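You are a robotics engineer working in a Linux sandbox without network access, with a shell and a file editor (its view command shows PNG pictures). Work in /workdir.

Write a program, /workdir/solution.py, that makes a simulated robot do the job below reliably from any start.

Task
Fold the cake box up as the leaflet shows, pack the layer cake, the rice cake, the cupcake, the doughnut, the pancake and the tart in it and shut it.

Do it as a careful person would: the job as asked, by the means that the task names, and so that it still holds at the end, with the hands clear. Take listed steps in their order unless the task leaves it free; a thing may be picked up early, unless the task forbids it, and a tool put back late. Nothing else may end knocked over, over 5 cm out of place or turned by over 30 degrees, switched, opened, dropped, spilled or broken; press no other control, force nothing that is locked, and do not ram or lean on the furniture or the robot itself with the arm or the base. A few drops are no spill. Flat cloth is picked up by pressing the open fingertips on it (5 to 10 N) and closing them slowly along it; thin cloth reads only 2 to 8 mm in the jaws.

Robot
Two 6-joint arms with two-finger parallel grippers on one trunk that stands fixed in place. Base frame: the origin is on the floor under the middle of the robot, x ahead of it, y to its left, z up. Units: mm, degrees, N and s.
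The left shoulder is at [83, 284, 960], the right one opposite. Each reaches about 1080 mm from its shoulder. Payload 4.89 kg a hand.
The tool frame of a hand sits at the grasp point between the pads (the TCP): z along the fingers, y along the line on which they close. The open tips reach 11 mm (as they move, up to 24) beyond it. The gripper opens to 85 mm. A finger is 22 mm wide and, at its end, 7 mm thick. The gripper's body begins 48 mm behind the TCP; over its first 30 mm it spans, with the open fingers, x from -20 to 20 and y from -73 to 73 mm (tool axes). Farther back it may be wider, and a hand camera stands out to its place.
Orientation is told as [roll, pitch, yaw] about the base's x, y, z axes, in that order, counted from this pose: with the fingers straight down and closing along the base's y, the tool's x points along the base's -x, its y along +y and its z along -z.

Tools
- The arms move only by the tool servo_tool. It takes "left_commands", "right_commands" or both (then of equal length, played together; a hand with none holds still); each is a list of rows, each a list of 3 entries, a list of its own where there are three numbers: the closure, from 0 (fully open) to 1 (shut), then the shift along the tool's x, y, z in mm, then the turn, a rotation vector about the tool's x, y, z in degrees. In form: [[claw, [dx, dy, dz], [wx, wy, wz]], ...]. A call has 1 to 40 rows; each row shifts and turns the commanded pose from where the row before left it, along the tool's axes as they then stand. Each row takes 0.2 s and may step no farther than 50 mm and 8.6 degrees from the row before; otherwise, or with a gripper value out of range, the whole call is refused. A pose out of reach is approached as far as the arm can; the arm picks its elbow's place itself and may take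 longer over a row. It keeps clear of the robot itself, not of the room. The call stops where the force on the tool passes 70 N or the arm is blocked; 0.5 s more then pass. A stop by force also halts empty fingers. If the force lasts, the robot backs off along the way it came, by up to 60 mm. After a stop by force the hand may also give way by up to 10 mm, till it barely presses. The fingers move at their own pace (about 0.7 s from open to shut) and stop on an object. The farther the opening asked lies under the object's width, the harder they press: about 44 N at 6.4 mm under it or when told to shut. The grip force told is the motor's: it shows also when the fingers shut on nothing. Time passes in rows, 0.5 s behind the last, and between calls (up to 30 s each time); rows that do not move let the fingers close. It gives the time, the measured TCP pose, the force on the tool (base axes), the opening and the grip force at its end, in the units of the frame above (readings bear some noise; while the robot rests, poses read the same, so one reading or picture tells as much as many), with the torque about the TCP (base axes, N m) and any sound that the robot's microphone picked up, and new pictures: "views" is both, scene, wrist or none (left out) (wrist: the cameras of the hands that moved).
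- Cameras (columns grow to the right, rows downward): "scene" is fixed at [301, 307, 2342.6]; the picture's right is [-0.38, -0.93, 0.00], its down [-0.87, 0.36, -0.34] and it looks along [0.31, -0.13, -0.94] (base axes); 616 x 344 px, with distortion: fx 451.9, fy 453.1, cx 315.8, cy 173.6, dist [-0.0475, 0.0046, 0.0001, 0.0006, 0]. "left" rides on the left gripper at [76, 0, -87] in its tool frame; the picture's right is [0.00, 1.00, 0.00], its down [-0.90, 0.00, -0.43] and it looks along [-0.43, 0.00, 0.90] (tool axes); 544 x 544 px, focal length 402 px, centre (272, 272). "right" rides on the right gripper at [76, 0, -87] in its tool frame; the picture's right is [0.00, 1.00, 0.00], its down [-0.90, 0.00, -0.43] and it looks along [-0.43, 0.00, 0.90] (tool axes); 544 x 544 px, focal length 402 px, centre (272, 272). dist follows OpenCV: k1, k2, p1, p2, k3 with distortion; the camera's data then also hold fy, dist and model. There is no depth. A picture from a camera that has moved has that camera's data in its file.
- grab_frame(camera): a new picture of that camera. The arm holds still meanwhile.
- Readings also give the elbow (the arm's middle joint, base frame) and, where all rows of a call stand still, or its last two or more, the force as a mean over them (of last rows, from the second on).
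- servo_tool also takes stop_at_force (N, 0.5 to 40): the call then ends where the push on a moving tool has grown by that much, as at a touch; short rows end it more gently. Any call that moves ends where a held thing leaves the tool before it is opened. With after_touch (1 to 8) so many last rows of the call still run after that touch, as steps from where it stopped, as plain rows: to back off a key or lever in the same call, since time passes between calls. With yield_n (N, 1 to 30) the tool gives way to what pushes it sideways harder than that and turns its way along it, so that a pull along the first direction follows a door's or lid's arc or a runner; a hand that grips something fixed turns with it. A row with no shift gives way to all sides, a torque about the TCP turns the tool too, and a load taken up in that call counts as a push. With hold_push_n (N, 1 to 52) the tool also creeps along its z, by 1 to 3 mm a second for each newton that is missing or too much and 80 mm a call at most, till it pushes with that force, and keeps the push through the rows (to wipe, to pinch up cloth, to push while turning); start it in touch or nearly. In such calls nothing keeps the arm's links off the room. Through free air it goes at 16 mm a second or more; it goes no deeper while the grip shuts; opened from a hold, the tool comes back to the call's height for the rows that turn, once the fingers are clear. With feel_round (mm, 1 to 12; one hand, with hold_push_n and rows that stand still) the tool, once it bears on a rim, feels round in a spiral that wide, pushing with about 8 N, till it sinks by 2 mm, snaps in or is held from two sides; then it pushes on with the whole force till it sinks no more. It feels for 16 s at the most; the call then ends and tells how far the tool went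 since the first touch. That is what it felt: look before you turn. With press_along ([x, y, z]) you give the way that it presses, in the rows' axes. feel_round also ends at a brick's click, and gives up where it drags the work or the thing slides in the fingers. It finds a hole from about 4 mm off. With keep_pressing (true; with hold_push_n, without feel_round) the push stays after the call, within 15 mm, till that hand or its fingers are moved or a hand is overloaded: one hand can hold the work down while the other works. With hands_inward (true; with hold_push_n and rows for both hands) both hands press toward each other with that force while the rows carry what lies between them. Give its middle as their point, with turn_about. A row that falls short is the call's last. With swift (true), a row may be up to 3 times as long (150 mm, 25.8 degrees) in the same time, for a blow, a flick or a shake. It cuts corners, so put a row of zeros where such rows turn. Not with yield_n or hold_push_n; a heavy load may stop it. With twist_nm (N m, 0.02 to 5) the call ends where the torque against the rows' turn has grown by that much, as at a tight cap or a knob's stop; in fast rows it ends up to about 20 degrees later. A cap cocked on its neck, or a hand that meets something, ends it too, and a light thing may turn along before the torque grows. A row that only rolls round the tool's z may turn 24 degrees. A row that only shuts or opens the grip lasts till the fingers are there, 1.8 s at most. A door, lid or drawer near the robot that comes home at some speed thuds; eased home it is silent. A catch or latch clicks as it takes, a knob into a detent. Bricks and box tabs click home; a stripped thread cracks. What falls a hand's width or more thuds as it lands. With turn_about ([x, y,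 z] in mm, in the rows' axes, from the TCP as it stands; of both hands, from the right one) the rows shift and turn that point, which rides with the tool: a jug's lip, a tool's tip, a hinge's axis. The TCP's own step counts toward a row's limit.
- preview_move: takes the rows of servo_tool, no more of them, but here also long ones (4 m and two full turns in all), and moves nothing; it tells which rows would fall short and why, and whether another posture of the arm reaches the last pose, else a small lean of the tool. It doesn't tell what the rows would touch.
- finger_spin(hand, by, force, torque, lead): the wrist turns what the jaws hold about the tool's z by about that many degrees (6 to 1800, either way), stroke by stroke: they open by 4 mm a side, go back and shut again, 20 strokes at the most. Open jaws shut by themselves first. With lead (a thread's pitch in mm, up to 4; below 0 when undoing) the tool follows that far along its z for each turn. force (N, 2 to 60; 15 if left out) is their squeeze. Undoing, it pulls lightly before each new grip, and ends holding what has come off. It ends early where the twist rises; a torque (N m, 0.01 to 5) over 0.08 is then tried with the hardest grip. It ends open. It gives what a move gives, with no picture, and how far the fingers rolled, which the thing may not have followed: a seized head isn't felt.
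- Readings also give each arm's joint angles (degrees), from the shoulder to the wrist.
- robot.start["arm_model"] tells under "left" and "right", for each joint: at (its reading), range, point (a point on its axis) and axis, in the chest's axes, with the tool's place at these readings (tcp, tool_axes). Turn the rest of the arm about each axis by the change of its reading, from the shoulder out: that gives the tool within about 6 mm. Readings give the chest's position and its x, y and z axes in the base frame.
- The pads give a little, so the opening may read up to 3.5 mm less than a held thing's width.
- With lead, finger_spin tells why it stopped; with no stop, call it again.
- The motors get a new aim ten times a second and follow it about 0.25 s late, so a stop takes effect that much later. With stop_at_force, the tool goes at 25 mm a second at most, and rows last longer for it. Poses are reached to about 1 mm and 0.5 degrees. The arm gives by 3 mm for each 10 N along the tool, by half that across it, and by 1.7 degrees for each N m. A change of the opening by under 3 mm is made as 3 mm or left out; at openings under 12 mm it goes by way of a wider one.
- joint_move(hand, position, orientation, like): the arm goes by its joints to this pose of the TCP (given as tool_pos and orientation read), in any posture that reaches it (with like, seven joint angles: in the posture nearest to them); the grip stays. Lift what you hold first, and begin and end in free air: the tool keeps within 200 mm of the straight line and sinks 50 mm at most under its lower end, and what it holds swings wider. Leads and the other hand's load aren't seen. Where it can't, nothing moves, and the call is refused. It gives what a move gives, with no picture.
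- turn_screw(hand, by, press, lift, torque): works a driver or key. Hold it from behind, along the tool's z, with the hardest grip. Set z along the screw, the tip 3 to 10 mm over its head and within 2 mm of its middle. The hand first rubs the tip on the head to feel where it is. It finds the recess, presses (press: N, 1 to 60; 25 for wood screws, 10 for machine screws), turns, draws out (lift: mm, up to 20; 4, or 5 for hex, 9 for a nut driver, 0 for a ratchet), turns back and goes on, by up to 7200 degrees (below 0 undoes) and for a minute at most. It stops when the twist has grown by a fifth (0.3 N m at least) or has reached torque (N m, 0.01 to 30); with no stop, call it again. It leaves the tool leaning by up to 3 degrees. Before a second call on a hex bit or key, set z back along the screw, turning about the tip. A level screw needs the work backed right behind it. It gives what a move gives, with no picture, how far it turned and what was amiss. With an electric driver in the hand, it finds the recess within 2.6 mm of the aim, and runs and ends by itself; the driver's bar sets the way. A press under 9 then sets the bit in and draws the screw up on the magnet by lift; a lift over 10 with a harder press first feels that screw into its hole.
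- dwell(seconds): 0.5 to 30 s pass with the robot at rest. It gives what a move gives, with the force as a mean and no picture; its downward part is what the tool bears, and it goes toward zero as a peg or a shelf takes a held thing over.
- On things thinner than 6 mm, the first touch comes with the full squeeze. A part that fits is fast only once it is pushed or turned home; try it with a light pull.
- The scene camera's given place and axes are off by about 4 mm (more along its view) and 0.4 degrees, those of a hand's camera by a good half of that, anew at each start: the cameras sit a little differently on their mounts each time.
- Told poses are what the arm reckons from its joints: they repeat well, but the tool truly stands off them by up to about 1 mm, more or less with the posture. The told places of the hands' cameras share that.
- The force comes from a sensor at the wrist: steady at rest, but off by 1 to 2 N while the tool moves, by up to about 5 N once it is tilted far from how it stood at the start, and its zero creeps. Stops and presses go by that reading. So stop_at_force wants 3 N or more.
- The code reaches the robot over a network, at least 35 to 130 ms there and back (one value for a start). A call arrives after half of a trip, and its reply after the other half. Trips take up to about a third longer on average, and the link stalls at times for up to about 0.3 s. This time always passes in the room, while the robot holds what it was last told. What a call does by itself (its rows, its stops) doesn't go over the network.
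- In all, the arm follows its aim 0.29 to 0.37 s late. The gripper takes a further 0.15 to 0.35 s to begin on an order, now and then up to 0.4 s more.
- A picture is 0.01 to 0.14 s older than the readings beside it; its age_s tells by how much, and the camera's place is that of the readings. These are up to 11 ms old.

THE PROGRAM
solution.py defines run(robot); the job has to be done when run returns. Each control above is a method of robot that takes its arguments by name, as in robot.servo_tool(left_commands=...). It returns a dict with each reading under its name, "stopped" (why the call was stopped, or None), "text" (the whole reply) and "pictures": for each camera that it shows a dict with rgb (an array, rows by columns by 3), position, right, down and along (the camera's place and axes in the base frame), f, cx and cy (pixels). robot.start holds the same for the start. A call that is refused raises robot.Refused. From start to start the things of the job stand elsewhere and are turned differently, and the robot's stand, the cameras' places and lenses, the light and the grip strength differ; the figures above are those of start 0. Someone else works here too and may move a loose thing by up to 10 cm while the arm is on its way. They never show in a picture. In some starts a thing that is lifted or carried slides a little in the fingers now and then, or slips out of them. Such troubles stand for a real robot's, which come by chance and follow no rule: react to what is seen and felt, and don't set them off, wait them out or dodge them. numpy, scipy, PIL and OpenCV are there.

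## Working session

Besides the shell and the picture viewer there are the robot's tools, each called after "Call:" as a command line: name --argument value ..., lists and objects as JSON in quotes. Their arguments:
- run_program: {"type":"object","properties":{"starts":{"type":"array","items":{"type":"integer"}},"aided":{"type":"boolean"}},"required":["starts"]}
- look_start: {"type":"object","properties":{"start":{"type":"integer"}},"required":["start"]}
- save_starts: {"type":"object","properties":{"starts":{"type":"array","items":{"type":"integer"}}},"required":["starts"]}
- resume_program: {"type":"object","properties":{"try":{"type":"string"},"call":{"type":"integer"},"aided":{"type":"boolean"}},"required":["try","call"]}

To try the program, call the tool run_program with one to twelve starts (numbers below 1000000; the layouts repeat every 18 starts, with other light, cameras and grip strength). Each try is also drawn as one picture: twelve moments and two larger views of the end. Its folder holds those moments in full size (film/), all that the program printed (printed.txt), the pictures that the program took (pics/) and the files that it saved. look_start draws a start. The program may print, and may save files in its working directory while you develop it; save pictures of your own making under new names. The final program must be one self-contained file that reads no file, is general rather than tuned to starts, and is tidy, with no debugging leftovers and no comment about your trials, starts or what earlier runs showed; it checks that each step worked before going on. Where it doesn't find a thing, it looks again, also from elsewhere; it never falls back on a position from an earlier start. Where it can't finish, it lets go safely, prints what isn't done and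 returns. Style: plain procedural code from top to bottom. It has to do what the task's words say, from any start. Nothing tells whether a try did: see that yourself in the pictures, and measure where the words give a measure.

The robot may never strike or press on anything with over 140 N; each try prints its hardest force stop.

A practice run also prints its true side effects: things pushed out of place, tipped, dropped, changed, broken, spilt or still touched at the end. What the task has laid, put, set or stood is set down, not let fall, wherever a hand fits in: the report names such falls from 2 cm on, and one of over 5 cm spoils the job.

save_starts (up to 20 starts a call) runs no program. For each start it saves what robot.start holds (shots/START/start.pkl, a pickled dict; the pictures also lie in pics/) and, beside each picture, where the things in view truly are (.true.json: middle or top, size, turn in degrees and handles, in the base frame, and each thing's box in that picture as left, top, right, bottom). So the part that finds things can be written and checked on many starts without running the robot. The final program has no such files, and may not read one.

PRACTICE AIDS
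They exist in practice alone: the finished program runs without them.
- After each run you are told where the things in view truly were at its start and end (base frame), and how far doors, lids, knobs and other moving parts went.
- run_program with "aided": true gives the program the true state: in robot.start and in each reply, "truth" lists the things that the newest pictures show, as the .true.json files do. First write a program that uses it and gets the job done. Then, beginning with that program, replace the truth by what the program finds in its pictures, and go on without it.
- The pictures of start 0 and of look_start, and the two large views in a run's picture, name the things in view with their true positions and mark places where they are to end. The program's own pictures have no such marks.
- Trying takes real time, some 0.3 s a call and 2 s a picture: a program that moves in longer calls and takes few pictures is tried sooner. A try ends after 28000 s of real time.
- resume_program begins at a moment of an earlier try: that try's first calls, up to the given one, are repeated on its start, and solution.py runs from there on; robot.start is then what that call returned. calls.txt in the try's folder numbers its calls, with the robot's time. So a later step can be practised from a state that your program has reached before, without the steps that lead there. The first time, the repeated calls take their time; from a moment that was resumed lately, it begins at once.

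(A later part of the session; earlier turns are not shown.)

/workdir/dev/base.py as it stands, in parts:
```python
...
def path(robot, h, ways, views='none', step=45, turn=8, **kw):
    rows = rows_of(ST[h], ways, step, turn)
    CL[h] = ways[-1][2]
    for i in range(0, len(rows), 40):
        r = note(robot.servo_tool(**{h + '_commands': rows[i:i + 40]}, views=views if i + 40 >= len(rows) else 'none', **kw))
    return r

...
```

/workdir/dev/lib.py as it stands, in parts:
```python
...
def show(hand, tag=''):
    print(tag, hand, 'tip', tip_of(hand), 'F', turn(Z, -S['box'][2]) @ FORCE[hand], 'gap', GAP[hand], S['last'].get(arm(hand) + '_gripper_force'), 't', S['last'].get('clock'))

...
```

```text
truly, at the end (base frame, mm): cake box middle [706.0, -65.0, 741.0], turned 1.0 degrees; layer cake middle [653.0, -30.0, 758.0], turned 1.0 degrees; cake box inside top [706.0, -63.0, 743.0], turned 1.0 degrees; rice cake middle [653.0, -96.0, 758.0], turned 1.0 degrees; cupcake middle [702.0, -24.0, 760.0], turned -23.0 degrees; doughnut middle [707.0, -88.0, 753.0], turned -26.0 degrees; pancake middle [754.0, -26.0, 754.0], turned 2.0 degrees; tart middle [760.0, -89.0, 754.0], turned -14.0 degrees; cake box wall top middle [708.0, -143.0, 789.0], turned to 93.5 degrees (shut 90.0, open 0.0); leaf board middle [907.0, -397.0, 745.0], turned -19.0 degrees; cake box front wall middle [708.0, -147.0, 766.0], turned to 89.4 degrees (shut 90.0, open 0.0); cake box back wall middle [705.0, 18.0, 766.0], turned to 87.6 degrees (shut 90.0, open 0.0); cake box inner wall middle [708.0, -139.0, 765.0], turned to 85.6 degrees (shut 90.0, open 0.0); cake box lid flap middle [708.0, -135.0, 765.0], turned to 85.3 degrees (shut 90.0, open 0.0); cake box left back ear middle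 [636.0, 12.0, 765.0], turned to 90.6 degrees (shut 90.0, open 0.0); cake box right back ear middle [775.0, 14.0, 766.0], turned to 90.5 degrees (shut 90.0, open 0.0)
truly, parts that move: cake box left lid wing turns from 90 (shut) to 0 (open) degrees: 0 at the start, 0 to 163.4 on the way, 95.7 at the end; cake box left front ear turns from 90 (shut) to 0 (open) degrees: -0 at the start, -40.7 to 156 on the way, 89.6 at the end; cake box left back ear turns from 90 (shut) to 0 (open) degrees: 0 at the start, -40.7 to 163.1 on the way, 90.6 at the end; cake box left side turns from 90 (shut) to 0 (open) degrees: 0 at the start, -0.4 to 149.6 on the way, 89.9 at the end; cake box lid turns from 90 (shut) to 0 (open) degrees: 0 at the start, -1.3 to 94.4 on the way, 94.4 at the end; cake box lid flap turns from 90 (shut) to 0 (open) degrees: 0 at the start, 0 to 103.6 on the way, 85.3 at the end; cake box back wall turns from 90 (shut) to 0 (open) degrees: -0 at the start, -0 to 90.7 on the way, 87.6 at the end; cake box front wall turns from 90 (shut) to 0 (open) degrees: -0 at the start, -0 to 90.4 on the way, 89.4 at the end
The box is folded, packed and shut.

start 107: the program ran to its end; ended at 1025 s after 499 calls; force stops 0; side effects: none; picture: runs/065_start107/film.png
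truly, at the start (base frame, mm): cake box middle [831.0, 92.0, 741.0], turned 176.0 degrees; layer cake middle [880.0, 560.0, 765.0], turned 138.0 degrees; cake box inside top [831.0, 90.0, 743.0], turned 176.0 degrees; rice cake middle [865.0, -367.0, 765.0], turned -167.0 degrees; cupcake middle [813.0, 508.0, 767.0], turned 126.0 degrees; doughnut middle [869.0, -452.0, 760.0], turned -179.0 degrees; pancake middle [746.0, 455.0, 761.0], turned 141.0 degrees; tart middle [874.0, -537.0, 761.0], turned -164.0 degrees; cake box right lid wing middle [705.0, -108.0, 741.0], turned to 0.0 degrees (shut 90.0, open 0.0); cake box right front ear middle [719.0, 208.0, 741.0], turned to -0.0 degrees (shut 90.0, open 0.0); cake box lid flap middle [808.0, -209.0, 741.0], turned to 0.0 degrees (shut 90.0, open 0.0); cake box lid middle [815.0, -114.0, 741.0], turned to 0.0 degrees (shut 90.0, open 0.0); cake box right back ear middle [703.0, -4.0, 741.0], turned to 0.0 degrees (shut 90.0, open 0.0); cake box right side middle [711.0, 101.0, 741.0], turned to 0.0 degrees (shut 90.0, open 0.0); cake box inner wall middle [843.0, 251.0, 741.0], turned to 0.0 degrees (shut 90.0, open 0.0); cake box wall top middle [841.0, 225.0, 741.0], turned to -0.0 degrees (shut 90.0, open 0.0)
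truly, at the end (base frame, mm): cake box middle [708.0, 78.0, 741.0], turned 179.0 degrees; cake box inside top [708.0, 77.0, 743.0], turned 179.0 degrees; leaf board middle [813.0, 508.0, 745.0], turned 131.0 degrees; cake box wall top middle [708.0, 157.0, 789.0], turned to 91.7 degrees (shut 90.0, open 0.0); cake box front wall middle [708.0, 160.0, 766.0], turned to 89.4 degrees (shut 90.0, open 0.0); cake box back wall middle [707.0, -4.0, 766.0], turned to 87.6 degrees (shut 90.0, open 0.0); cake box inner wall middle [708.0, 153.0, 766.0], turned to 87.4 degrees (shut 90.0, open 0.0); cake box right front ear middle [641.0, 158.0, 766.0], turned to 89.6 degrees (shut 90.0, open 0.0); cake box lid flap middle [708.0, 149.0, 764.0], turned to 85.3 degrees (shut 90.0, open 0.0); cake box right back ear middle [637.0, 1.0, 766.0], turned to 89.4 degrees (shut 90.0, open 0.0); leaf board middle [869.0, -452.0, 745.0], turned -174.0 degrees; cake box lid middle [708.0, 71.0, 787.0], turned to 94.4 degrees (shut 90.0, open 0.0); cake box right lid wing middle [617.0, 75.0, 768.0], turned to 95.7 degrees (shut 90.0, open 0.0); cake box right side middle [611.0, 79.0, 766.0], turned to 89.6 degrees (shut 90.0, open 0.0); cake box left lid wing middle [797.0, 73.0, 768.0], turned to 97.0 degrees (shut 90.0, open 0.0); cake box left side middle [804.0, 78.0, 766.0], turned to 89.5 degrees (shut 90.0, open 0.0)
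truly, parts that move: cake box right lid wing turns from 90 (shut) to 0 (open) degrees: 0 at the start, 0 to 163.5 on the way, 95.7 at the end; cake box right front ear turns from 90 (shut) to 0 (open) degrees: -0 at the start, -28.2 to 159.9 on the way, 89.6 at the end; cake box lid flap turns from 90 (shut) to 0 (open) degrees: 0 at the start, 0 to 104.6 on the way, 85.3 at the end; cake box lid turns from 90 (shut) to 0 (open) degrees: 0 at the start, -1.3 to 94.4 on the way, 94.4 at the end; cake box right back ear turns from 90 (shut) to 0 (open) degrees: 0 at the start, -28.2 to 157.6 on the way, 89.4 at the end; cake box right side turns from 90 (shut) to 0 (open) degrees: 0 at the start, -0.3 to 146.8 on the way, 89.6 at the end; cake box inner wall turns from 90 (shut) to 0 (open) degrees: 0 at the start, 0 to 109 on the way, 87.4 at the end; cake box wall top turns from 90 (shut) to 0 (open) degrees: -0 at the start, -0 to 97.7 on the way, 91.7 at the end
The box is folded, packed and shut.

start 108: the program ran to its end; ended at 939 s after 439 calls; force stops 0; side effects: none; picture: runs/065_start108/film.png
truly, at the start (base frame, mm): cake box middle [842.0, 8.0, 741.0], turned 17.0 degrees; layer cake middle [879.0, 631.0, 765.0], turned 155.0 degrees; cake box inside top [841.0, 10.0, 743.0], turned 17.0 degrees; rice cake middle [758.0, -331.0, 765.0], turned -52.0 degrees; cupcake middle [831.0, 561.0, 767.0], turned 143.0 degrees; doughnut middle [833.0, -290.0, 760.0], turned -64.0 degrees; pancake middle [782.0, 491.0, 761.0], turned 158.0 degrees; tart middle [908.0, -250.0, 761.0], turned -49.0 degrees; cake box lid flap middle [751.0, 297.0, 741.0], turned to 0.0 degrees (shut 90.0, open 0.0); cake box left lid wing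 middle [674.0, 175.0, 741.0], turned to 0.0 degrees (shut 90.0, open 0.0); cake box lid middle [780.0, 205.0, 741.0], turned to 0.0 degrees (shut 90.0, open 0.0); cake box left side middle [727.0, -28.0, 741.0], turned to 0.0 degrees (shut 90.0, open 0.0); cake box left front ear middle [759.0, -130.0, 741.0], turned to -0.0 degrees (shut 90.0, open 0.0); cake box left back ear middle [695.0, 72.0, 741.0], turned to 0.0 degrees (shut 90.0, open 0.0); cake box back wall middle [810.0, 109.0, 741.0], turned to -0.0 degrees (shut 90.0, open 0.0); cake box right lid wing middle [885.0, 241.0, 741.0], turned to 0.0 degrees (shut 90.0, open 0.0)
truly, at the end (base frame, mm): cake box middle [705.0, -63.0, 741.0], turned 0.0 degrees; layer cake middle [653.0, -26.0, 758.0], turned -180.0 degrees; cake box inside top [705.0, -61.0, 743.0], turned 0.0 degrees; rice cake middle [652.0, -93.0, 758.0], turned 0.0 degrees; cupcake middle [702.0, -22.0, 760.0], turned 135.0 degrees; doughnut middle [703.0, -87.0, 753.0], turned -73.0 degrees; pancake middle [752.0, -25.0, 754.0], turned 180.0 degrees; tart middle [758.0, -88.0, 754.0], turned -61.0 degrees; leaf board middle [833.0, -290.0, 745.0], turned -59.0 degrees; cake box wall top middle [705.0, -142.0, 789.0], turned to 94.7 degrees (shut 90.0, open 0.0); cake box front wall middle [705.0, -145.0, 766.0], turned to 89.4 degrees (shut 90.0, open 0.0); cake box back wall middle [705.0, 20.0, 766.0], turned to 87.7 degrees (shut 90.0, open 0.0); cake box inner wall middle [705.0, -138.0, 765.0], turned to 84.4 degrees (shut 90.0, open 0.0); cake box lid flap middle [705.0, -133.0, 765.0], turned to 85.4 degrees (shut 90.0, open 0.0); cake box left back ear middle [637.0, 14.0, 765.0], turned to 92.0 degrees (shut 90.0, open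 0.0); cake box right back ear middle [775.0, 15.0, 766.0], turned to 91.3 degrees (shut 90.0, open 0.0)
truly, parts that move: cake box lid flap turns from 90 (shut) to 0 (open) degrees: 0 at the start, 0 to 103.3 on the way, 85.4 at the end; cake box left lid wing turns from 90 (shut) to 0 (open) degrees: 0 at the start, -0.4 to 164.6 on the way, 96.6 at the end; cake box lid turns from 90 (shut) to 0 (open) degrees: 0 at the start, -0.4 to 94.2 on the way, 94.2 at the end; cake box left side turns from 90 (shut) to 0 (open) degrees: 0 at the start, -0.7 to 149.7 on the way, 91.5 at the end; cake box left front ear turns from 90 (shut) to 0 (open) degrees: -0 at the start, -41 to 157.8 on the way, 89.6 at the end; cake box left back ear turns from 90 (shut) to 0 (open) degrees: 0 at the start, -40.9 to 166.3 on the way, 92 at the end; cake box back wall turns from 90 (shut) to 0 (open) degrees: -0 at the start, -0 to 90.8 on the way, 87.7 at the end; cake box right lid wing turns from 90 (shut) to 0 (open) degrees: 0 at the start, 0 to 163.8 on the way, 96.2 at the end
The box is folded, packed and shut.

start 109: the program ran to its end; ended at 861 s after 391 calls; force stops 0; side effects: none; picture: runs/065_start109/film.png
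truly, at the start (base frame, mm): cake box middle [784.0, 136.0, 741.0], turned 169.0 degrees; layer cake middle [862.0, 413.0, 765.0], turned 65.0 degrees; cake box inside top [783.0, 134.0, 743.0], turned 169.0 degrees; rice cake middle [798.0, -318.0, 765.0], turned -73.0 degrees; cupcake middle [792.0, 461.0, 767.0], turned 53.0 degrees; doughnut middle [882.0, -307.0, 760.0], turned -85.0 degrees; pancake middle [722.0, 510.0, 761.0], turned 68.0 degrees; tart middle [967.0, -296.0, 761.0], turned -70.0 degrees; cake box right front ear middle [685.0, 264.0, 741.0], turned to -0.0 degrees (shut 90.0, open 0.0); cake box right lid wing middle [637.0, -50.0, 741.0], turned to 0.0 degrees (shut 90.0, open 0.0); cake box right side middle [665.0, 158.0, 741.0], turned to 0.0 degrees (shut 90.0, open 0.0); cake box lid flap middle [729.0, -161.0, 741.0], turned to 0.0 degrees (shut 90.0, open 0.0); cake box right back ear middle [646.0, 55.0, 741.0], turned to 0.0 degrees (shut 90.0, open 0.0); cake box lid middle [746.0, -67.0, 741.0], turned to 0.0 degrees (shut 90.0, open 0.0); leaf board middle [792.0, 461.0, 745.0], turned 58.0 degrees; cake box inner wall middle [813.0, 293.0, 741.0], turned to 0.0 degrees (shut 90.0, open 0.0)
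truly, at the end (base frame, mm): cake box inside top [707.0, 78.0, 743.0], turned 180.0 degrees; leaf board middle [792.0, 461.0, 745.0], turned 58.0 degrees; cake box wall top middle [707.0, 158.0, 790.0], turned to 87.7 degrees (shut 90.0, open 0.0); leaf board middle [882.0, -307.0, 745.0], turned -80.0 degrees; cake box front wall middle [707.0, 162.0, 766.0], turned to 89.4 degrees (shut 90.0, open 0.0); cake box inner wall middle [707.0, 155.0, 766.0], turned to 91.4 degrees (shut 90.0, open 0.0); cake box right front ear middle [640.0, 158.0, 766.0], turned to 89.6 degrees (shut 90.0, open 0.0); cake box back wall middle [707.0, -3.0, 766.0], turned to 88.0 degrees (shut 90.0, open 0.0); cake box lid flap middle [707.0, 150.0, 766.0], turned to 86.2 degrees (shut 90.0, open 0.0); cake box right back ear middle [638.0, 1.0, 766.0], turned to 89.4 degrees (shut 90.0, open 0.0); cake box lid middle [707.0, 73.0, 787.0], turned to 93.6 degrees (shut 90.0, open 0.0); cake box right lid wing middle [617.0, 76.0, 769.0], turned to 95.3 degrees (shut 90.0, open 0.0); cake box right side middle [611.0, 80.0, 766.0], turned to 89.4 degrees (shut 90.0, open 0.0); cake box left lid wing middle [798.0, 76.0, 769.0], turned to 95.3 degrees (shut 90.0, open 0.0); cake box left side middle [804.0, 80.0, 766.0], turned to 89.5 degrees (shut 90.0, open 0.0)
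truly, parts that move: cake box right front ear turns from 90 (shut) to 0 (open) degrees: -0 at the start, -31.7 to 156.2 on the way, 89.6 at the end; cake box right lid wing turns from 90 (shut) to 0 (open) degrees: 0 at the start, 0 to 163.8 on the way, 95.3 at the end; cake box right side turns from 90 (shut) to 0 (open) degrees: 0 at the start, 0 to 147.5 on the way, 89.4 at the end; cake box lid flap turns from 90 (shut) to 0 (open) degrees: 0 at the start, 0 to 104.3 on the way, 86.2 at the end; cake box right back ear turns from 90 (shut) to 0 (open) degrees: 0 at the start, -31.6 to 160.6 on the way, 89.4 at the end; cake box lid turns from 90 (shut) to 0 (open) degrees: 0 at the start, -1.3 to 93.6 on the way, 93.6 at the end; cake box inner wall turns from 90 (shut) to 0 (open) degrees: 0 at the start, 0 to 108.8 on the way, 91.4 at the end; cake box back wall turns from 90 (shut) to 0 (open) degrees: -0 at the start, -0 to 90.7 on the way, 88 at the end
The box is folded, packed and shut.

start 110: the program ran to its end; ended at 847 s after 420 calls; force stops 0; side effects: none; picture: runs/065_start110/film.png
truly, at the start (base frame, mm): cake box middle [838.0, 115.0, 741.0], turned 154.0 degrees; layer cake middle [810.0, 428.0, 765.0], turned -34.0 degrees; cake box inside top [837.0, 114.0, 743.0], turned 154.0 degrees; rice cake middle [746.0, -427.0, 765.0], turned -20.0 degrees; cupcake middle [868.0, 490.0, 767.0], turned -46.0 degrees; doughnut middle [788.0, -353.0, 760.0], turned -32.0 degrees; pancake middle [927.0, 552.0, 761.0], turned -31.0 degrees; tart middle [829.0, -278.0, 761.0], turned -17.0 degrees; cake box lid flap middle [706.0, -157.0, 741.0], turned to 0.0 degrees (shut 90.0, open 0.0); cake box lid middle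 [748.0, -70.0, 741.0], turned to 0.0 degrees (shut 90.0, open 0.0); cake box right front ear middle [777.0, 264.0, 741.0], turned to -0.0 degrees (shut 90.0, open 0.0); leaf board middle [788.0, -353.0, 745.0], turned -27.0 degrees; cake box right lid wing middle [647.0, -25.0, 741.0], turned to 0.0 degrees (shut 90.0, open 0.0); cake box left lid wing middle [846.0, -122.0, 741.0], turned to 0.0 degrees (shut 90.0, open 0.0); leaf board middle [868.0, 490.0, 745.0], turned -41.0 degrees; cake box right side middle [729.0, 168.0, 741.0], turned to 0.0 degrees (shut 90.0, open 0.0)
truly, at the end (base frame, mm): cake box middle [758.0, 97.0, 741.0], turned 180.0 degrees; cake box inside top [758.0, 95.0, 743.0], turned 180.0 degrees; leaf board middle [792.0, -355.0, 745.0], turned -29.0 degrees; leaf board middle [868.0, 490.0, 745.0], turned -41.0 degrees; cake box wall top middle [759.0, 175.0, 789.0], turned to 92.5 degrees (shut 90.0, open 0.0); cake box front wall middle [759.0, 178.0, 766.0], turned to 89.4 degrees (shut 90.0, open 0.0); cake box inner wall middle [759.0, 171.0, 766.0], turned to 86.7 degrees (shut 90.0, open 0.0); cake box right front ear middle [691.0, 176.0, 766.0], turned to 89.6 degrees (shut 90.0, open 0.0); cake box back wall middle [757.0, 14.0, 766.0], turned to 87.5 degrees (shut 90.0, open 0.0); cake box lid flap middle [759.0, 167.0, 765.0], turned to 85.3 degrees (shut 90.0, open 0.0); cake box right back ear middle [688.0, 19.0, 766.0], turned to 89.4 degrees (shut 90.0, open 0.0); cake box lid middle [758.0, 90.0, 787.0], turned to 94.4 degrees (shut 90.0, open 0.0); cake box right side middle [662.0, 97.0, 766.0], turned to 89.7 degrees (shut 90.0, open 0.0); cake box right lid wing middle [668.0, 93.0, 768.0], turned to 94.6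 degrees (shut 90.0, open 0.0); cake box left side middle [855.0, 96.0, 766.0], turned to 89.5 degrees (shut 90.0, open 0.0); cake box left lid wing middle [848.0, 91.0, 768.0], turned to 95.8 degrees (shut 90.0, open 0.0)
truly, parts that move: cake box lid flap turns from 90 (shut) to 0 (open) degrees: 0 at the start, 0 to 104.8 on the way, 85.3 at the end; cake box lid turns from 90 (shut) to 0 (open) degrees: 0 at the start, -1.2 to 94.4 on the way, 94.4 at the end; cake box right front ear turns from 90 (shut) to 0 (open) degrees: -0 at the start, -28.2 to 159.2 on the way, 89.6 at the end; cake box right lid wing turns from 90 (shut) to 0 (open) degrees: 0 at the start, -0.1 to 161.9 on the way, 94.6 at the end; cake box left lid wing turns from 90 (shut) to 0 (open) degrees: 0 at the start, 0 to 164 on the way, 95.8 at the end; cake box right side turns from 90 (shut) to 0 (open) degrees: 0 at the start, -1.9 to 146.8 on the way, 89.7 at the end; cake box right back ear turns from 90 (shut) to 0 (open) degrees: 0 at the start, -28.1 to 160.3 on the way, 89.4 at the end; cake box back wall turns from 90 (shut) to 0 (open) degrees: -0 at the start, -0 to 90.7 on the way, 87.5 at the end
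The box is folded, packed and shut.

start 111: the program ran to its end; ended at 858 s after 389 calls; force stops 0; side effects: none; picture: runs/065_start111/film.png
truly, at the start (base frame, mm): cake box middle [738.0, -48.0, 741.0], turned 176.0 degrees; layer cake middle [772.0, 440.0, 765.0], turned -129.0 degrees; cake box inside top [738.0, -50.0, 743.0], turned 176.0 degrees; rice cake middle [963.0, -575.0, 765.0], turned 41.0 degrees; cupcake middle [828.0, 376.0, 767.0], turned -141.0 degrees; doughnut middle [918.0, -502.0, 760.0], turned 29.0 degrees; pancake middle [885.0, 312.0, 761.0], turned -126.0 degrees; tart middle [874.0, -430.0, 761.0], turned 44.0 degrees; cake box right front ear middle [625.0, 68.0, 741.0], turned to -0.0 degrees (shut 90.0, open 0.0); cake box right lid wing middle [614.0, -249.0, 741.0], turned to 0.0 degrees (shut 90.0, open 0.0); cake box inner wall middle [749.0, 112.0, 741.0], turned to 0.0 degrees (shut 90.0, open 0.0); cake box wall top middle [747.0, 85.0, 741.0], turned to -0.0 degrees (shut 90.0, open 0.0); cake box lid middle [724.0, -254.0, 741.0], turned to 0.0 degrees (shut 90.0, open 0.0); cake box lid flap middle [717.0, -349.0, 741.0], turned to 0.0 degrees (shut 90.0, open 0.0); cake box front wall middle [745.0, 58.0, 741.0], turned to -0.0 degrees (shut 90.0, open 0.0); cake box right back ear middle [611.0, -144.0, 741.0], turned to 0.0 degrees (shut 90.0, open 0.0)
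truly, at the end (base frame, mm): cake box middle [707.0, 56.0, 741.0], turned 180.0 degrees; cake box inside top [707.0, 54.0, 743.0], turned 180.0 degrees; leaf board middle [828.0, 376.0, 745.0], turned -136.0 degrees; cake box wall top middle [708.0, 135.0, 789.0], turned to 93.7 degrees (shut 90.0, open 0.0); cake box front wall middle [708.0, 138.0, 766.0], turned to 89.4 degrees (shut 90.0, open 0.0); cake box back wall middle [707.0, -27.0, 766.0], turned to 87.5 degrees (shut 90.0, open 0.0); cake box inner wall middle [708.0, 131.0, 765.0], turned to 85.5 degrees (shut 90.0, open 0.0); cake box right front ear middle [641.0, 135.0, 766.0], turned to 89.6 degrees (shut 90.0, open 0.0); cake box lid flap middle [708.0, 126.0, 766.0], turned to 85.8 degrees (shut 90.0, open 0.0); cake box lid middle [707.0, 49.0, 788.0], turned to 93.8 degrees (shut 90.0, open 0.0); cake box right lid wing middle [617.0, 52.0, 769.0], turned to 94.6 degrees (shut 90.0, open 0.0); cake box right side middle [611.0, 57.0, 766.0], turned to 89.9 degrees (shut 90.0, open 0.0); leaf board middle [918.0, -502.0, 745.0], turned 34.0 degrees; cake box left lid wing middle [798.0, 51.0, 769.0], turned to 95.2 degrees (shut 90.0, open 0.0); cake box left side middle [804.0, 55.0, 766.0], turned to 89.7 degrees (shut 90.0, open 0.0)
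truly, parts that move: cake box right front ear turns from 90 (shut) to 0 (open) degrees: -0 at the start, -39.2 to 158.7 on the way, 89.6 at the end; cake box right lid wing turns from 90 (shut) to 0 (open) degrees: 0 at the start, -0.7 to 161.3 on the way, 94.6 at the end; cake box inner wall turns from 90 (shut) to 0 (open) degrees: 0 at the start, 0 to 109.6 on the way, 85.5 at the end; cake box wall top turns from 90 (shut) to 0 (open) degrees: -0 at the start, -0 to 97.6 on the way, 93.7 at the end; cake box lid turns from 90 (shut) to 0 (open) degrees: 0 at the start, -1.2 to 93.8 on the way, 93.8 at the end; cake box lid flap turns from 90 (shut) to 0 (open) degrees: 0 at the start, 0 to 102.8 on the way, 85.8 at the end; cake box front wall turns from 90 (shut) to 0 (open) degrees: -0 at the start, -0 to 90.5 on the way, 89.4 at the end; cake box right back ear turns from 90 (shut) to 0 (open) degrees: 0 at the start, -39.2 to 159.3 on the way, 90.3 at the end
The box is folded, packed and shut.
```

```bash
cd /workdir && rm -rf good065 && mkdir good065 && cp dev/p[0-9]_*.py solution.py good065/ && ls runs/065_start102 runs/065_start102/pics | head -120 | tr '\n' ' '; echo; sed -n 225,275p runs/065_start102/calls.txt | tr '\n' ';'; cat runs/065_start102/printed.txt
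```

```text
runs/065_start102: calls.txt film film.png pics printed.txt solution.py  runs/065_start102/pics: 000_left.json 000_left.png 000_right.json 000_right.png 000_scene.json 000_scene.png 002_right.json 002_right.png 003_left.json 003_left.png 007_left.json 007_left.png 008_right.json 008_right.png 011_left.json 011_left.png 012_right.json 012_right.png 014_left.json 014_left.png 015_right.json 015_right.png 023_left.json 023_left.png 024_right.json 024_right.png 027_left.json 027_left.png 028_right.json 028_right.png 037_left.json 037_left.png 038_right.json 038_right.png 040_left.json 040_left.png 041_right.json 041_right.png 047_left.json 047_left.png 103_left.json 103_left.png 104_right.json 104_right.png 109_right.json 109_right.png 126_left.json 126_left.png 127_right.json 127_right.png 132_left.json 132_left.png 167_left.json 167_left.png 168_right.json 168_right.png 172_right.json 172_right.png 193_right.json 193_right.png 198_left.json 198_left.png 199_right.json 199_right.png 203_right.json 203_right.png 242_left.json 242_left.png 243_right.json 243_right.png 248_left.json 248_left.png 249_right.json 249_right.png 251_left.json 251_left.png 252_right.json 252_right.png 255_left.json 255_left.png 256_right.json 256_right.png 258_left.json 258_left.png 259_right.json 259_right.png 261_left.json 261_left.png 262_right.json 262_right.png 265_left.json 265_left.png 267_left.json 267_left.png 270_left.json 270_left.png 272_left.json 272_left.png 286_left.json 286_left.png 288_left.json 288_left.png 289_right.json 289_right.png 293_right.json 293_right.png 295_right.json 295_right.png 320_right.json 320_right.png 322_left.json 
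225 534.6 s grab_frame;226 536.1 s servo_tool;227 537.3 s servo_tool;228 537.3 s grab_frame;229 538.7 s servo_tool;230 538.8 s grab_frame;231 541.1 s servo_tool;232 545.8 s servo_tool;233 547.5 s servo_tool;234 550.2 s servo_tool;235 552.3 s dwell;236 554.0 s servo_tool;237 557.5 s servo_tool;238 560.2 s servo_tool;239 563.0 s servo_tool;240 565.3 s servo_tool;241 566.8 s servo_tool;242 568.3 s servo_tool;243 568.4 s grab_frame;244 570.1 s servo_tool;245 570.2 s grab_frame;246 570.3 s grab_frame;247 572.9 s servo_tool;248 575.6 s servo_tool;249 575.7 s grab_frame;250 578.1 s servo_tool;251 578.2 s grab_frame;252 583.1 s servo_tool;253 584.8 s servo_tool;254 586.7 s servo_tool;255 588.2 s servo_tool;256 590.2 s dwell;257 591.3 s dwell;258 593.2 s servo_tool;259 595.8 s servo_tool;260 597.8 s dwell;261 598.9 s dwell;262 601.0 s servo_tool;263 603.8 s servo_tool;264 605.8 s dwell;265 606.9 s dwell;266 608.0 s dwell;267 609.7 s servo_tool;268 610.8 s dwell;269 615.9 s servo_tool;270 618.6 s servo_tool;271 621.5 s servo_tool;272 623.8 s servo_tool;273 625.3 s servo_tool;274 626.8 s servo_tool;275 626.9 s grab_frame;The box is folded, packed and shut.
```

```bash
cd /workdir && ls dev; cat dev/exp_grip3.py; cat runs/065_start102/pics/295_right.json | head -30
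```

```text
base.py
data.py
debug.py
exp_grip.py
exp_grip2.py
exp_grip3.py
exp_grip4.py
geom.py
handrect.py
lay.py
lg.sh
lib.py
mk.sh
p1_head.py
p2_vision.py
p3_fold.py
p4_pack.py
p5_run.py
rect.py
res.py
run1.py
steps.py
t_blank.py
t_cake.py
t_cake2.py
t_col.py
t_edge.py
t_eval.py
t_eval2.py
t_out.py
t_reach.py
t_set.py
t_show.py
t_tray.py
views.py

def resumed(robot):
    state['robot'] = robot
    take_stock(robot.start)
    state['box'] = np.zeros(3)
    for y in (380, 520):
        survey(y, 660)
    out = open('grip.txt', 'w')
    rng = np.random.default_rng(int(abs(robot.start['left_tool_pos'][0]) * 10) + 1)
    def raw(hand, opening, shifts):
        c = float(1 - opening / 85.3)
        if isinstance(shifts, int): shifts = [[0, 0, 0]] * shifts
        r = note(robot.servo_tool(**{arm(hand) + '_commands': [[c, s, [0, 0, 0]] for s in shifts]}, views='none'))
        asked[hand] = opening
        row = re.search(r'stopped in row (\d+)', r['text'])
        return '%.1f/%.1f%s' % (gap[hand], squeeze[hand], 'STOP' + (row.group(1) if row else '') if r['stopped'] else '')
    for name in CAKES:
        t = TR[name]; c = np.array(t['centre'], float); hand = 'L' if c[1] > 0 else 'F'
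        across = CAKES[name][1]
        above = lambda z, opening=across + 16: at(np.array([0, 0, z]), axes, opening, frame)
        frame = np.array([c[0], c[1], (t['yaw'] + 90) % 180 - 90]); axes = leaning(hand, 0, 0, 0)
        if not in_reach(hand, above(85)): continue
        h = 10 + CAKES[name][3]
        fresh, dent = True, 0
        for squash in [*rng.permutation([1.1, 1.6, 2.1]), *rng.permutation([1.1, 1.6, 2.1]), *rng.permutation([1.1, 1.6, 2.1])]:
            if fresh:
                take_stock(robot.dwell(seconds=0.5))
                move({hand: [above(130)] * 2}); look(hand)
                t = TR[name]; c = np.array(t['centre'], float)
                if t['tilt'] > 20: break
                frame = np.array([c[0], c[1] + 1, (t['yaw'] + 91.5) % 180 - 90])
                move({hand: [above(60)]})
            take_stock(robot.dwell(seconds=0.5))
            move({hand: [above(h, across + 3)] * 4}, step=15)
            w = across - dent - squash
            line = [raw(hand, w, 8)]
            if 'STOP' in line[-1]: line.append(raw(hand, w, 5))
            sq = [squeeze[hand]]
            wait(0.5); sq.append(squeeze[hand])
            line += ['|', raw(hand, w, [[0, 0, -6], [0, 0, -6], [30, 0, 0], [30, 0, 0], [-30, 0, 0], [-30, 0, 0], [0, 30, 0], [0, -30, 0], [0, 0, 0], [0, 0, 0]] if max(sq) > 0.25 else [[0, 0, -6]] * 2)]
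            air = [squeeze[hand]]
            for i in range(3):
                wait(0.5); air.append(squeeze[hand])
            take_stock(state['last'])
            fresh = 'STOP' in line[-1] or np.mean(air) < 0.2
            print(name[:5], squash, across, dent, *line, 'end %.1f %.2f %.2f' % (gap[hand] - across + dent, np.mean(sq), np.mean(air)), file=out, flush=True)
            asked[hand] = w
            if 'STOP' in line[-1] and np.mean(air) < 0.2: move({hand: [here(hand, 40 * Z, w)]})
            else: move({hand: [above(h, w)] * 2}, step=6)
            raw(hand, across + 12, 2)
            if np.mean(sq) < 0.2 and squash > 1.2: dent += 1
        take_stock(robot.dwell(seconds=0.5))
        move({hand: [above(60, across + 14), above(170)]}, step=20)
{"position": [719.9, -569.9, 909.5], "right": [-0.9496, 0.3134, -0.0066], "down": [0.28, 0.8575, 0.4315], "along": [0.1408, 0.4079, -0.9022], "f": 401.7, "cx": 272.0, "cy": 272.0, "age_s": 0.043}
```

```bash
cd /workdir && python3 - <<'EOF'
from PIL import Image
import glob,os
fs=sorted(glob.glob('runs/065_start102/pics/*.png'))
names=[os.path.basename(f) for f in fs]
i=names.index('293_right.png')
print(names[i:])
ims=[Image.open(f) for f in fs[i:i+3]]
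W=Image.new('RGB',(544*3,544))
for k,im in enumerate(ims): W.paste(im,(544*k,0))
W.save('/tmp/show.png')
EOF
```

```text
['293_right.png', '295_right.png', '320_right.png', '322_left.png', '323_right.png', '326_left.png', '328_left.png', '344_left.png', '346_left.png', '347_right.png', '350_right.png', '353_right.png', '365_right.png', '367_left.png', '368_right.png', '372_left.png', '374_left.png', '388_left.png', '390_left.png', '391_right.png', '395_right.png', '397_right.png', '411_right.png', '413_left.png', '414_right.png', '416_left.png', '417_right.png', '443_left.png', '445_left.png']
```

```bash
cd /workdir && cat > solution.py <<'EOF'
def run(robot):
    s = robot.start
    print([l for l in s['text'].split('\n') if 'stopped' in l or 'right_open' in l or 'right_grip' in l or 'right_tool' in l or 'right_wrist' in l])
    out = []
    for i in range(4):
        r = robot.dwell(seconds=0.5)
        out.append((r['right_opening'], r['right_gripper_force']))
    print(out)
    r = robot.grab_frame(camera='right')
    print([t for t in r['truth'] if 'rice' in t['name']])
EOF
```

```text
(no output)
```

Call:
resume_program --try "065_start102" --call 254 --aided true

```text
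start 102: the program ran to its end; ended at 591 s after 5 calls; force stops 0; side effects: kuih rice broken; picture: runs/066_start102/film.png
truly, at the start (base frame, mm): cake box middle [768.0, 37.0, 741.0], turned -179.0 degrees; layer cake middle [779.0, 330.0, 765.0], turned -80.0 degrees; cake box inside top [769.0, 36.0, 743.0], turned -179.0 degrees; rice cake middle [744.0, -498.0, 765.0], turned -107.0 degrees; cupcake middle [864.0, 330.0, 767.0], turned -92.0 degrees; doughnut middle [820.0, -536.0, 760.0], turned -119.0 degrees; pancake middle [950.0, 330.0, 761.0], turned -77.0 degrees; tart middle [897.0, -573.0, 761.0], turned -104.0 degrees; cake box lid flap middle [776.0, -265.0, 741.0], turned to 0.0 degrees (shut 90.0, open 0.0); leaf board middle [820.0, -536.0, 745.0], turned -114.0 degrees; cake box right lid wing middle [663.0, -174.0, 741.0], turned to 0.0 degrees (shut 90.0, open 0.0); cake box lid middle [773.0, -169.0, 741.0], turned to 0.0 degrees (shut 90.0, open 0.0); cake box left lid wing middle [884.0, -169.0, 741.0], turned to 0.0 degrees (shut 90.0, open 0.0); cake box right back ear middle [651.0, -71.0, 741.0], turned to 0.0 degrees (shut 90.0, open 0.0); cake box back wall middle [771.0, -68.0, 741.0], turned to -0.0 degrees (shut 90.0, open 0.0)
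truly, at the end (base frame, mm): cake box middle [706.0, 62.0, 741.0], turned 180.0 degrees; layer cake middle [653.0, 93.0, 758.0], turned 0.0 degrees; cake box inside top [706.0, 60.0, 743.0], turned 180.0 degrees; rice cake middle [744.0, -498.0, 765.0], turned -108.0 degrees; cupcake middle [869.0, 330.0, 767.0], turned -94.0 degrees; doughnut middle [820.0, -536.0, 760.0], turned -119.0 degrees; pancake middle [950.0, 330.0, 761.0], turned -77.0 degrees; tart middle [897.0, -573.0, 761.0], turned -104.0 degrees; leaf board middle [820.0, -536.0, 745.0], turned -114.0 degrees; cake box lid flap middle [706.0, -186.0, 877.0], turned to 48.2 degrees (shut 90.0, open 0.0); leaf board middle [864.0, 330.0, 745.0], turned -87.0 degrees; cake box wall top middle [706.0, 140.0, 789.0], turned to 94.5 degrees (shut 90.0, open 0.0); cake box front wall middle [706.0, 144.0, 766.0], turned to 89.4 degrees (shut 90.0, open 0.0); cake box lid middle [706.0, -121.0, 814.0], turned to -1.3 degrees (shut 90.0, open 0.0); cake box left lid wing middle [797.0, -113.0, 831.0], turned to 94.7 degrees (shut 90.0, open 0.0); cake box right lid wing middle [616.0, -113.0, 831.0], turned to 94.9 degrees (shut 90.0, open 0.0)
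truly, parts that move: cake box lid flap turns from 90 (shut) to 0 (open) degrees: 0 at the start, 0 to 93.8 on the way, 48.2 at the end; cake box right lid wing turns from 90 (shut) to 0 (open) degrees: 0 at the start, 0 to 161.9 on the way, 94.9 at the end; cake box lid turns from 90 (shut) to 0 (open) degrees: 0 at the start, -1.3 to 0.1 on the way, -1.3 at the end; cake box left lid wing turns from 90 (shut) to 0 (open) degrees: 0 at the start, 0 to 161.7 on the way, 94.7 at the end; cake box right back ear turns from 90 (shut) to 0 (open) degrees: 0 at the start, -30.8 to 158.1 on the way, 93.2 at the end; cake box back wall turns from 90 (shut) to 0 (open) degrees: -0 at the start, -0 to 37.8 on the way, 36.3 at the end; cake box right front ear turns from 90 (shut) to 0 (open) degrees: -0 at the start, -30.8 to 144.7 on the way, 89.6 at the end; cake box wall top turns from 90 (shut) to 0 (open) degrees: -0 at the start, -0 to 94.6 on the way, 94.5 at the end
['right_tool_pos: [744.6, -497.3, 784.8]', 'right_wrist_force: [0.4, -0.2, -0.5]', 'right_opening: 32.3', 'right_gripper_force: 0.1', 'stopped in row 5 (right hand): the held thing left the tool; the commanded pose is now the measured one']
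[(32.3, 0.1), (32.3, 0.1), (32.3, 0.0), (32.3, 0.1)]
[{'name': 'rice cake', 'centre': [744.0, -498.0, 765.0], 'size': [44.0, 34.0, 31.0], 'yaw': -108.0, 'tilt': 0, 'foot_top_z': [750.0, 781.0]}]
```

Call:
resume_program --try "065_start102" --call 259 --aided true

```text
start 102: the program ran to its end; ended at 600 s after 5 calls; force stops 0; side effects: kuih rice broken; picture: runs/067_start102/film.png
truly, at the start (base frame, mm): cake box middle [768.0, 37.0, 741.0], turned -179.0 degrees; layer cake middle [779.0, 330.0, 765.0], turned -80.0 degrees; cake box inside top [769.0, 36.0, 743.0], turned -179.0 degrees; rice cake middle [744.0, -498.0, 765.0], turned -107.0 degrees; cupcake middle [864.0, 330.0, 767.0], turned -92.0 degrees; doughnut middle [820.0, -536.0, 760.0], turned -119.0 degrees; pancake middle [950.0, 330.0, 761.0], turned -77.0 degrees; tart middle [897.0, -573.0, 761.0], turned -104.0 degrees; cake box lid flap middle [776.0, -265.0, 741.0], turned to 0.0 degrees (shut 90.0, open 0.0); leaf board middle [820.0, -536.0, 745.0], turned -114.0 degrees; cake box right lid wing middle [663.0, -174.0, 741.0], turned to 0.0 degrees (shut 90.0, open 0.0); cake box lid middle [773.0, -169.0, 741.0], turned to 0.0 degrees (shut 90.0, open 0.0); cake box left lid wing middle [884.0, -169.0, 741.0], turned to 0.0 degrees (shut 90.0, open 0.0); cake box right back ear middle [651.0, -71.0, 741.0], turned to 0.0 degrees (shut 90.0, open 0.0); cake box back wall middle [771.0, -68.0, 741.0], turned to -0.0 degrees (shut 90.0, open 0.0)
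truly, at the end (base frame, mm): cake box middle [706.0, 62.0, 741.0], turned 180.0 degrees; layer cake middle [653.0, 93.0, 758.0], turned 0.0 degrees; cake box inside top [706.0, 60.0, 743.0], turned 180.0 degrees; rice cake middle [745.0, -499.0, 765.0], turned -108.0 degrees; cupcake middle [869.0, 330.0, 767.0], turned -94.0 degrees; doughnut middle [820.0, -536.0, 760.0], turned -119.0 degrees; pancake middle [950.0, 330.0, 761.0], turned -77.0 degrees; tart middle [897.0, -573.0, 761.0], turned -104.0 degrees; leaf board middle [820.0, -536.0, 745.0], turned -114.0 degrees; cake box lid flap middle [706.0, -186.0, 877.0], turned to 48.2 degrees (shut 90.0, open 0.0); leaf board middle [864.0, 330.0, 745.0], turned -87.0 degrees; cake box wall top middle [706.0, 140.0, 789.0], turned to 94.5 degrees (shut 90.0, open 0.0); cake box front wall middle [706.0, 144.0, 766.0], turned to 89.4 degrees (shut 90.0, open 0.0); cake box lid middle [706.0, -121.0, 814.0], turned to -1.3 degrees (shut 90.0, open 0.0); cake box left lid wing middle [797.0, -113.0, 831.0], turned to 94.7 degrees (shut 90.0, open 0.0); cake box right lid wing middle [616.0, -113.0, 831.0], turned to 94.9 degrees (shut 90.0, open 0.0)
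truly, parts that move: cake box lid flap turns from 90 (shut) to 0 (open) degrees: 0 at the start, 0 to 48.2 on the way, 48.2 at the end; cake box right lid wing turns from 90 (shut) to 0 (open) degrees: 0 at the start, 0 to 94.9 on the way, 94.9 at the end; cake box lid turns from 90 (shut) to 0 (open) degrees: 0 at the start, -1.3 to 0 on the way, -1.3 at the end; cake box left lid wing turns from 90 (shut) to 0 (open) degrees: 0 at the start, 0 to 94.7 on the way, 94.7 at the end; cake box right back ear turns from 90 (shut) to 0 (open) degrees: 0 at the start, 0 to 0 on the way, 0 at the end; cake box back wall turns from 90 (shut) to 0 (open) degrees: -0 at the start, -0 to -0 on the way, -0 at the end; cake box wall top turns from 90 (shut) to 0 (open) degrees: 94.5 at the start, 94.5 to 94.5 on the way, 94.5 at the end; cake box front wall turns from 90 (shut) to 0 (open) degrees: 89.4 at the start, 89.4 to 89.4 on the way, 89.4 at the end
['right_tool_pos: [745.4, -497.9, 785.0]', 'right_wrist_force: [0.9, -0.2, -0.1]', 'right_opening: 31.2', 'right_gripper_force: 0.1']
[(31.2, 0.1), (31.2, 0.1), (31.2, 0.0), (31.2, 0.1)]
[{'name': 'rice cake', 'centre': [745.0, -499.0, 765.0], 'size': [44.0, 34.0, 31.0], 'yaw': -108.0, 'tilt': 0, 'foot_top_z': [750.0, 781.0]}]
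```

Call:
resume_program --try "065_start102" --call 263 --aided true

```text
start 102: the program ran to its end; ended at 608 s after 5 calls; force stops 0; side effects: kuih rice broken; kuih rice is still touched; picture: runs/068_start102/film.png
truly, at the start (base frame, mm): cake box middle [768.0, 37.0, 741.0], turned -179.0 degrees; layer cake middle [779.0, 330.0, 765.0], turned -80.0 degrees; cake box inside top [769.0, 36.0, 743.0], turned -179.0 degrees; rice cake middle [744.0, -498.0, 765.0], turned -107.0 degrees; cupcake middle [864.0, 330.0, 767.0], turned -92.0 degrees; doughnut middle [820.0, -536.0, 760.0], turned -119.0 degrees; pancake middle [950.0, 330.0, 761.0], turned -77.0 degrees; tart middle [897.0, -573.0, 761.0], turned -104.0 degrees; cake box lid flap middle [776.0, -265.0, 741.0], turned to 0.0 degrees (shut 90.0, open 0.0); leaf board middle [820.0, -536.0, 745.0], turned -114.0 degrees; cake box right lid wing middle [663.0, -174.0, 741.0], turned to 0.0 degrees (shut 90.0, open 0.0); cake box lid middle [773.0, -169.0, 741.0], turned to 0.0 degrees (shut 90.0, open 0.0); cake box left lid wing middle [884.0, -169.0, 741.0], turned to 0.0 degrees (shut 90.0, open 0.0); cake box right back ear middle [651.0, -71.0, 741.0], turned to 0.0 degrees (shut 90.0, open 0.0); cake box back wall middle [771.0, -68.0, 741.0], turned to -0.0 degrees (shut 90.0, open 0.0)
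truly, at the end (base frame, mm): cake box middle [706.0, 62.0, 741.0], turned 180.0 degrees; layer cake middle [653.0, 93.0, 758.0], turned 0.0 degrees; cake box inside top [706.0, 60.0, 743.0], turned 180.0 degrees; rice cake middle [745.0, -499.0, 765.0], turned -108.0 degrees; cupcake middle [869.0, 330.0, 767.0], turned -94.0 degrees; doughnut middle [820.0, -536.0, 760.0], turned -119.0 degrees; pancake middle [950.0, 330.0, 761.0], turned -77.0 degrees; tart middle [897.0, -573.0, 761.0], turned -104.0 degrees; leaf board middle [820.0, -536.0, 745.0], turned -114.0 degrees; cake box lid flap middle [706.0, -186.0, 877.0], turned to 48.2 degrees (shut 90.0, open 0.0); leaf board middle [864.0, 330.0, 745.0], turned -87.0 degrees; cake box wall top middle [706.0, 140.0, 789.0], turned to 94.5 degrees (shut 90.0, open 0.0); cake box front wall middle [706.0, 144.0, 766.0], turned to 89.4 degrees (shut 90.0, open 0.0); cake box lid middle [706.0, -121.0, 814.0], turned to -1.3 degrees (shut 90.0, open 0.0); cake box left lid wing middle [797.0, -113.0, 831.0], turned to 94.7 degrees (shut 90.0, open 0.0); cake box right lid wing middle [616.0, -113.0, 831.0], turned to 94.9 degrees (shut 90.0, open 0.0)
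truly, parts that move: cake box lid flap turns from 90 (shut) to 0 (open) degrees: 0 at the start, 0 to 48.2 on the way, 48.2 at the end; cake box right lid wing turns from 90 (shut) to 0 (open) degrees: 0 at the start, 0 to 94.9 on the way, 94.9 at the end; cake box lid turns from 90 (shut) to 0 (open) degrees: 0 at the start, -1.3 to 0 on the way, -1.3 at the end; cake box left lid wing turns from 90 (shut) to 0 (open) degrees: 0 at the start, 0 to 94.7 on the way, 94.7 at the end; cake box right back ear turns from 90 (shut) to 0 (open) degrees: 0 at the start, 0 to 0 on the way, 0 at the end; cake box back wall turns from 90 (shut) to 0 (open) degrees: -0 at the start, -0 to -0 on the way, -0 at the end; cake box wall top turns from 90 (shut) to 0 (open) degrees: 94.5 at the start, 94.5 to 94.5 on the way, 94.5 at the end; cake box front wall turns from 90 (shut) to 0 (open) degrees: 89.4 at the start, 89.4 to 89.4 on the way, 89.4 at the end
['right_tool_pos: [745.4, -497.9, 785.0]', 'right_wrist_force: [0.5, -0.3, -0.3]', 'right_opening: 30.4', 'right_gripper_force: 0.7']
[(30.4, 0.5), (30.4, 0.6), (30.8, 1.0), (30.8, 1.3)]
[{'name': 'rice cake', 'centre': [745.0, -499.0, 765.0], 'size': [44.0, 34.0, 31.0], 'yaw': -108.0, 'tilt': 0, 'foot_top_z': [750.0, 781.0]}]
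```

```bash
cd /workdir && cp good065/solution.py solution.py
```

```text
(no output)
```

```bash
cd /workdir; ls -d runs/*/grip.txt | cut -d/ -f2 | cut -d_ -f1 | uniq -c; cat dev/exp_grip4.py | sed -n 1,60p; head -12 runs/057_start7/grip.txt
```

```text
      2 050
      6 052
      6 053
     12 057

def resumed(robot):
    state['robot'] = robot
    take_stock(robot.start)
    state['box'] = np.zeros(3)
    for y in (380, 520):
        survey(y, 660)
    out = open('grip.txt', 'w')
    rng = np.random.default_rng(int(abs(robot.start['left_tool_pos'][0]) * 10) + 5)
    def raw(hand, openings):
        r = note(robot.servo_tool(**{arm(hand) + '_commands': [[float(1 - o / 85.3), [0, 0, 0], [0, 0, 0]] for o in openings]}, views='none'))
        asked[hand] = openings[-1]
        return bool(r['stopped'])
    def mean_sq(hand, n):
        v = []
        for i in range(n):
            wait(0.5); v.append(squeeze[hand])
        return np.mean(v)
    levels = [*rng.permutation([1.0, 1.4, 1.9]), *rng.permutation([1.0, 1.4, 1.9])]
    for name, squash in zip(('layer cake', 'rice cake', 'pancake', 'cupcake', 'doughnut', 'tart'), levels):
        t = TR[name]; c = np.array(t['centre'], float); hand = 'L' if c[1] > 0 else 'F'
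        across = CAKES[name][1]
        frame = np.array([c[0], c[1], (t['yaw'] + 90) % 180 - 90]); axes = leaning(hand, 0, 0, 0)
        above = lambda z, opening=across + 16, y=0, yaw=0: at(np.array([0, y, z]), turn(Z, yaw) @ axes, opening, frame)
        if not in_reach(hand, above(85)):
            axes = leaning(hand, 0, 0, 12)
            if not in_reach(hand, above(85)): continue
        move({hand: [above(140)] * 2}); look(hand)
        t = TR[name]; c = np.array(t['centre'], float)
        frame = np.array([c[0], c[1], (t['yaw'] + 90) % 180 - 90])
        h = 10 + CAKES[name][3] + (2 if axes[0, 2] else 0)
        move({hand: [above(60), above(h)]}, step=15)
        misses, y, yaw = 0, 0, 0
        for n in range(60):
            off, twist, high, pre = rng.choice([0, 1]), rng.choice([0, 1]), rng.choice([0, 1]), rng.choice([3.2 - squash, 3, 8])
            y = y + off * (1.5 if y <= 0 else -1.5); yaw = yaw + twist * (4 if yaw <= 0 else -4)
            z = h + high * {'layer cake': 9, 'rice cake': 9, 'cupcake': -4, 'tart': 6}.get(name, 3)
            move({hand: [here(hand, opening=across + 11.5), above(z, across + 11.5, y, yaw)]})
            stop = raw(hand, [across + pre] * 2 + [across - squash] * 5)
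            g, s = gap[hand] - across, squeeze[hand]
            m = mean_sq(hand, 3) if s < 0.35 else s
            print(name[:5].strip(), squash, n, off, twist, high, '%.1f' % pre, int(stop), '%.1f %.1f %.2f' % (g, s, m), file=out, flush=True)
            misses = misses + 1 if m < 0.17 else 0
            if misses == 4: break
        move({hand: [here(hand, opening=across + 8), above(h, across + 8, y, yaw)]})
        stop = raw(hand, [across + 3] * 2 + [across - 2.0 - (misses == 4)] * 5)
        print('END', name[:5].strip(), squash, n + 1, misses == 4, int(stop), '%.1f %.2f' % (gap[hand] - across, mean_sq(hand, 6)), file=out, flush=True)
        raw(hand, [across + 14] * 2)
        take_stock(robot.dwell(seconds=0.5))
        move({hand: [above(60, across + 14), above(170)]}, step=20)
layer 1.0 0 1 1 1 2.2 0 -0.2 1.0 1.00
layer 1.0 1 1 0 0 3.0 0 2.1 2.3 2.30
layer 1.0 2 1 1 1 2.2 0 -0.2 0.4 0.40
layer 1.0 3 1 1 1 8.0 0 -0.9 0.9 0.90
layer 1.0 4 1 1 0 2.2 0 2.1 6.2 6.20
layer 1.0 5 1 0 0 2.2 1 1.7 0.0 0.17
layer 1.0 6 1 1 0 8.0 0 2.1 0.6 0.60
layer 1.0 7 1 1 1 3.0 0 -0.6 0.6 0.60
layer 1.0 8 1 1 0 8.0 0 1.7 1.8 1.80
layer 1.0 9 1 0 0 3.0 0 1.7 1.0 1.00
layer 1.0 10 0 0 1 3.0 0 -1.3 1.1 1.10
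layer 1.0 11 1 1 1 3.0 0 -0.9 1.2 1.20
```

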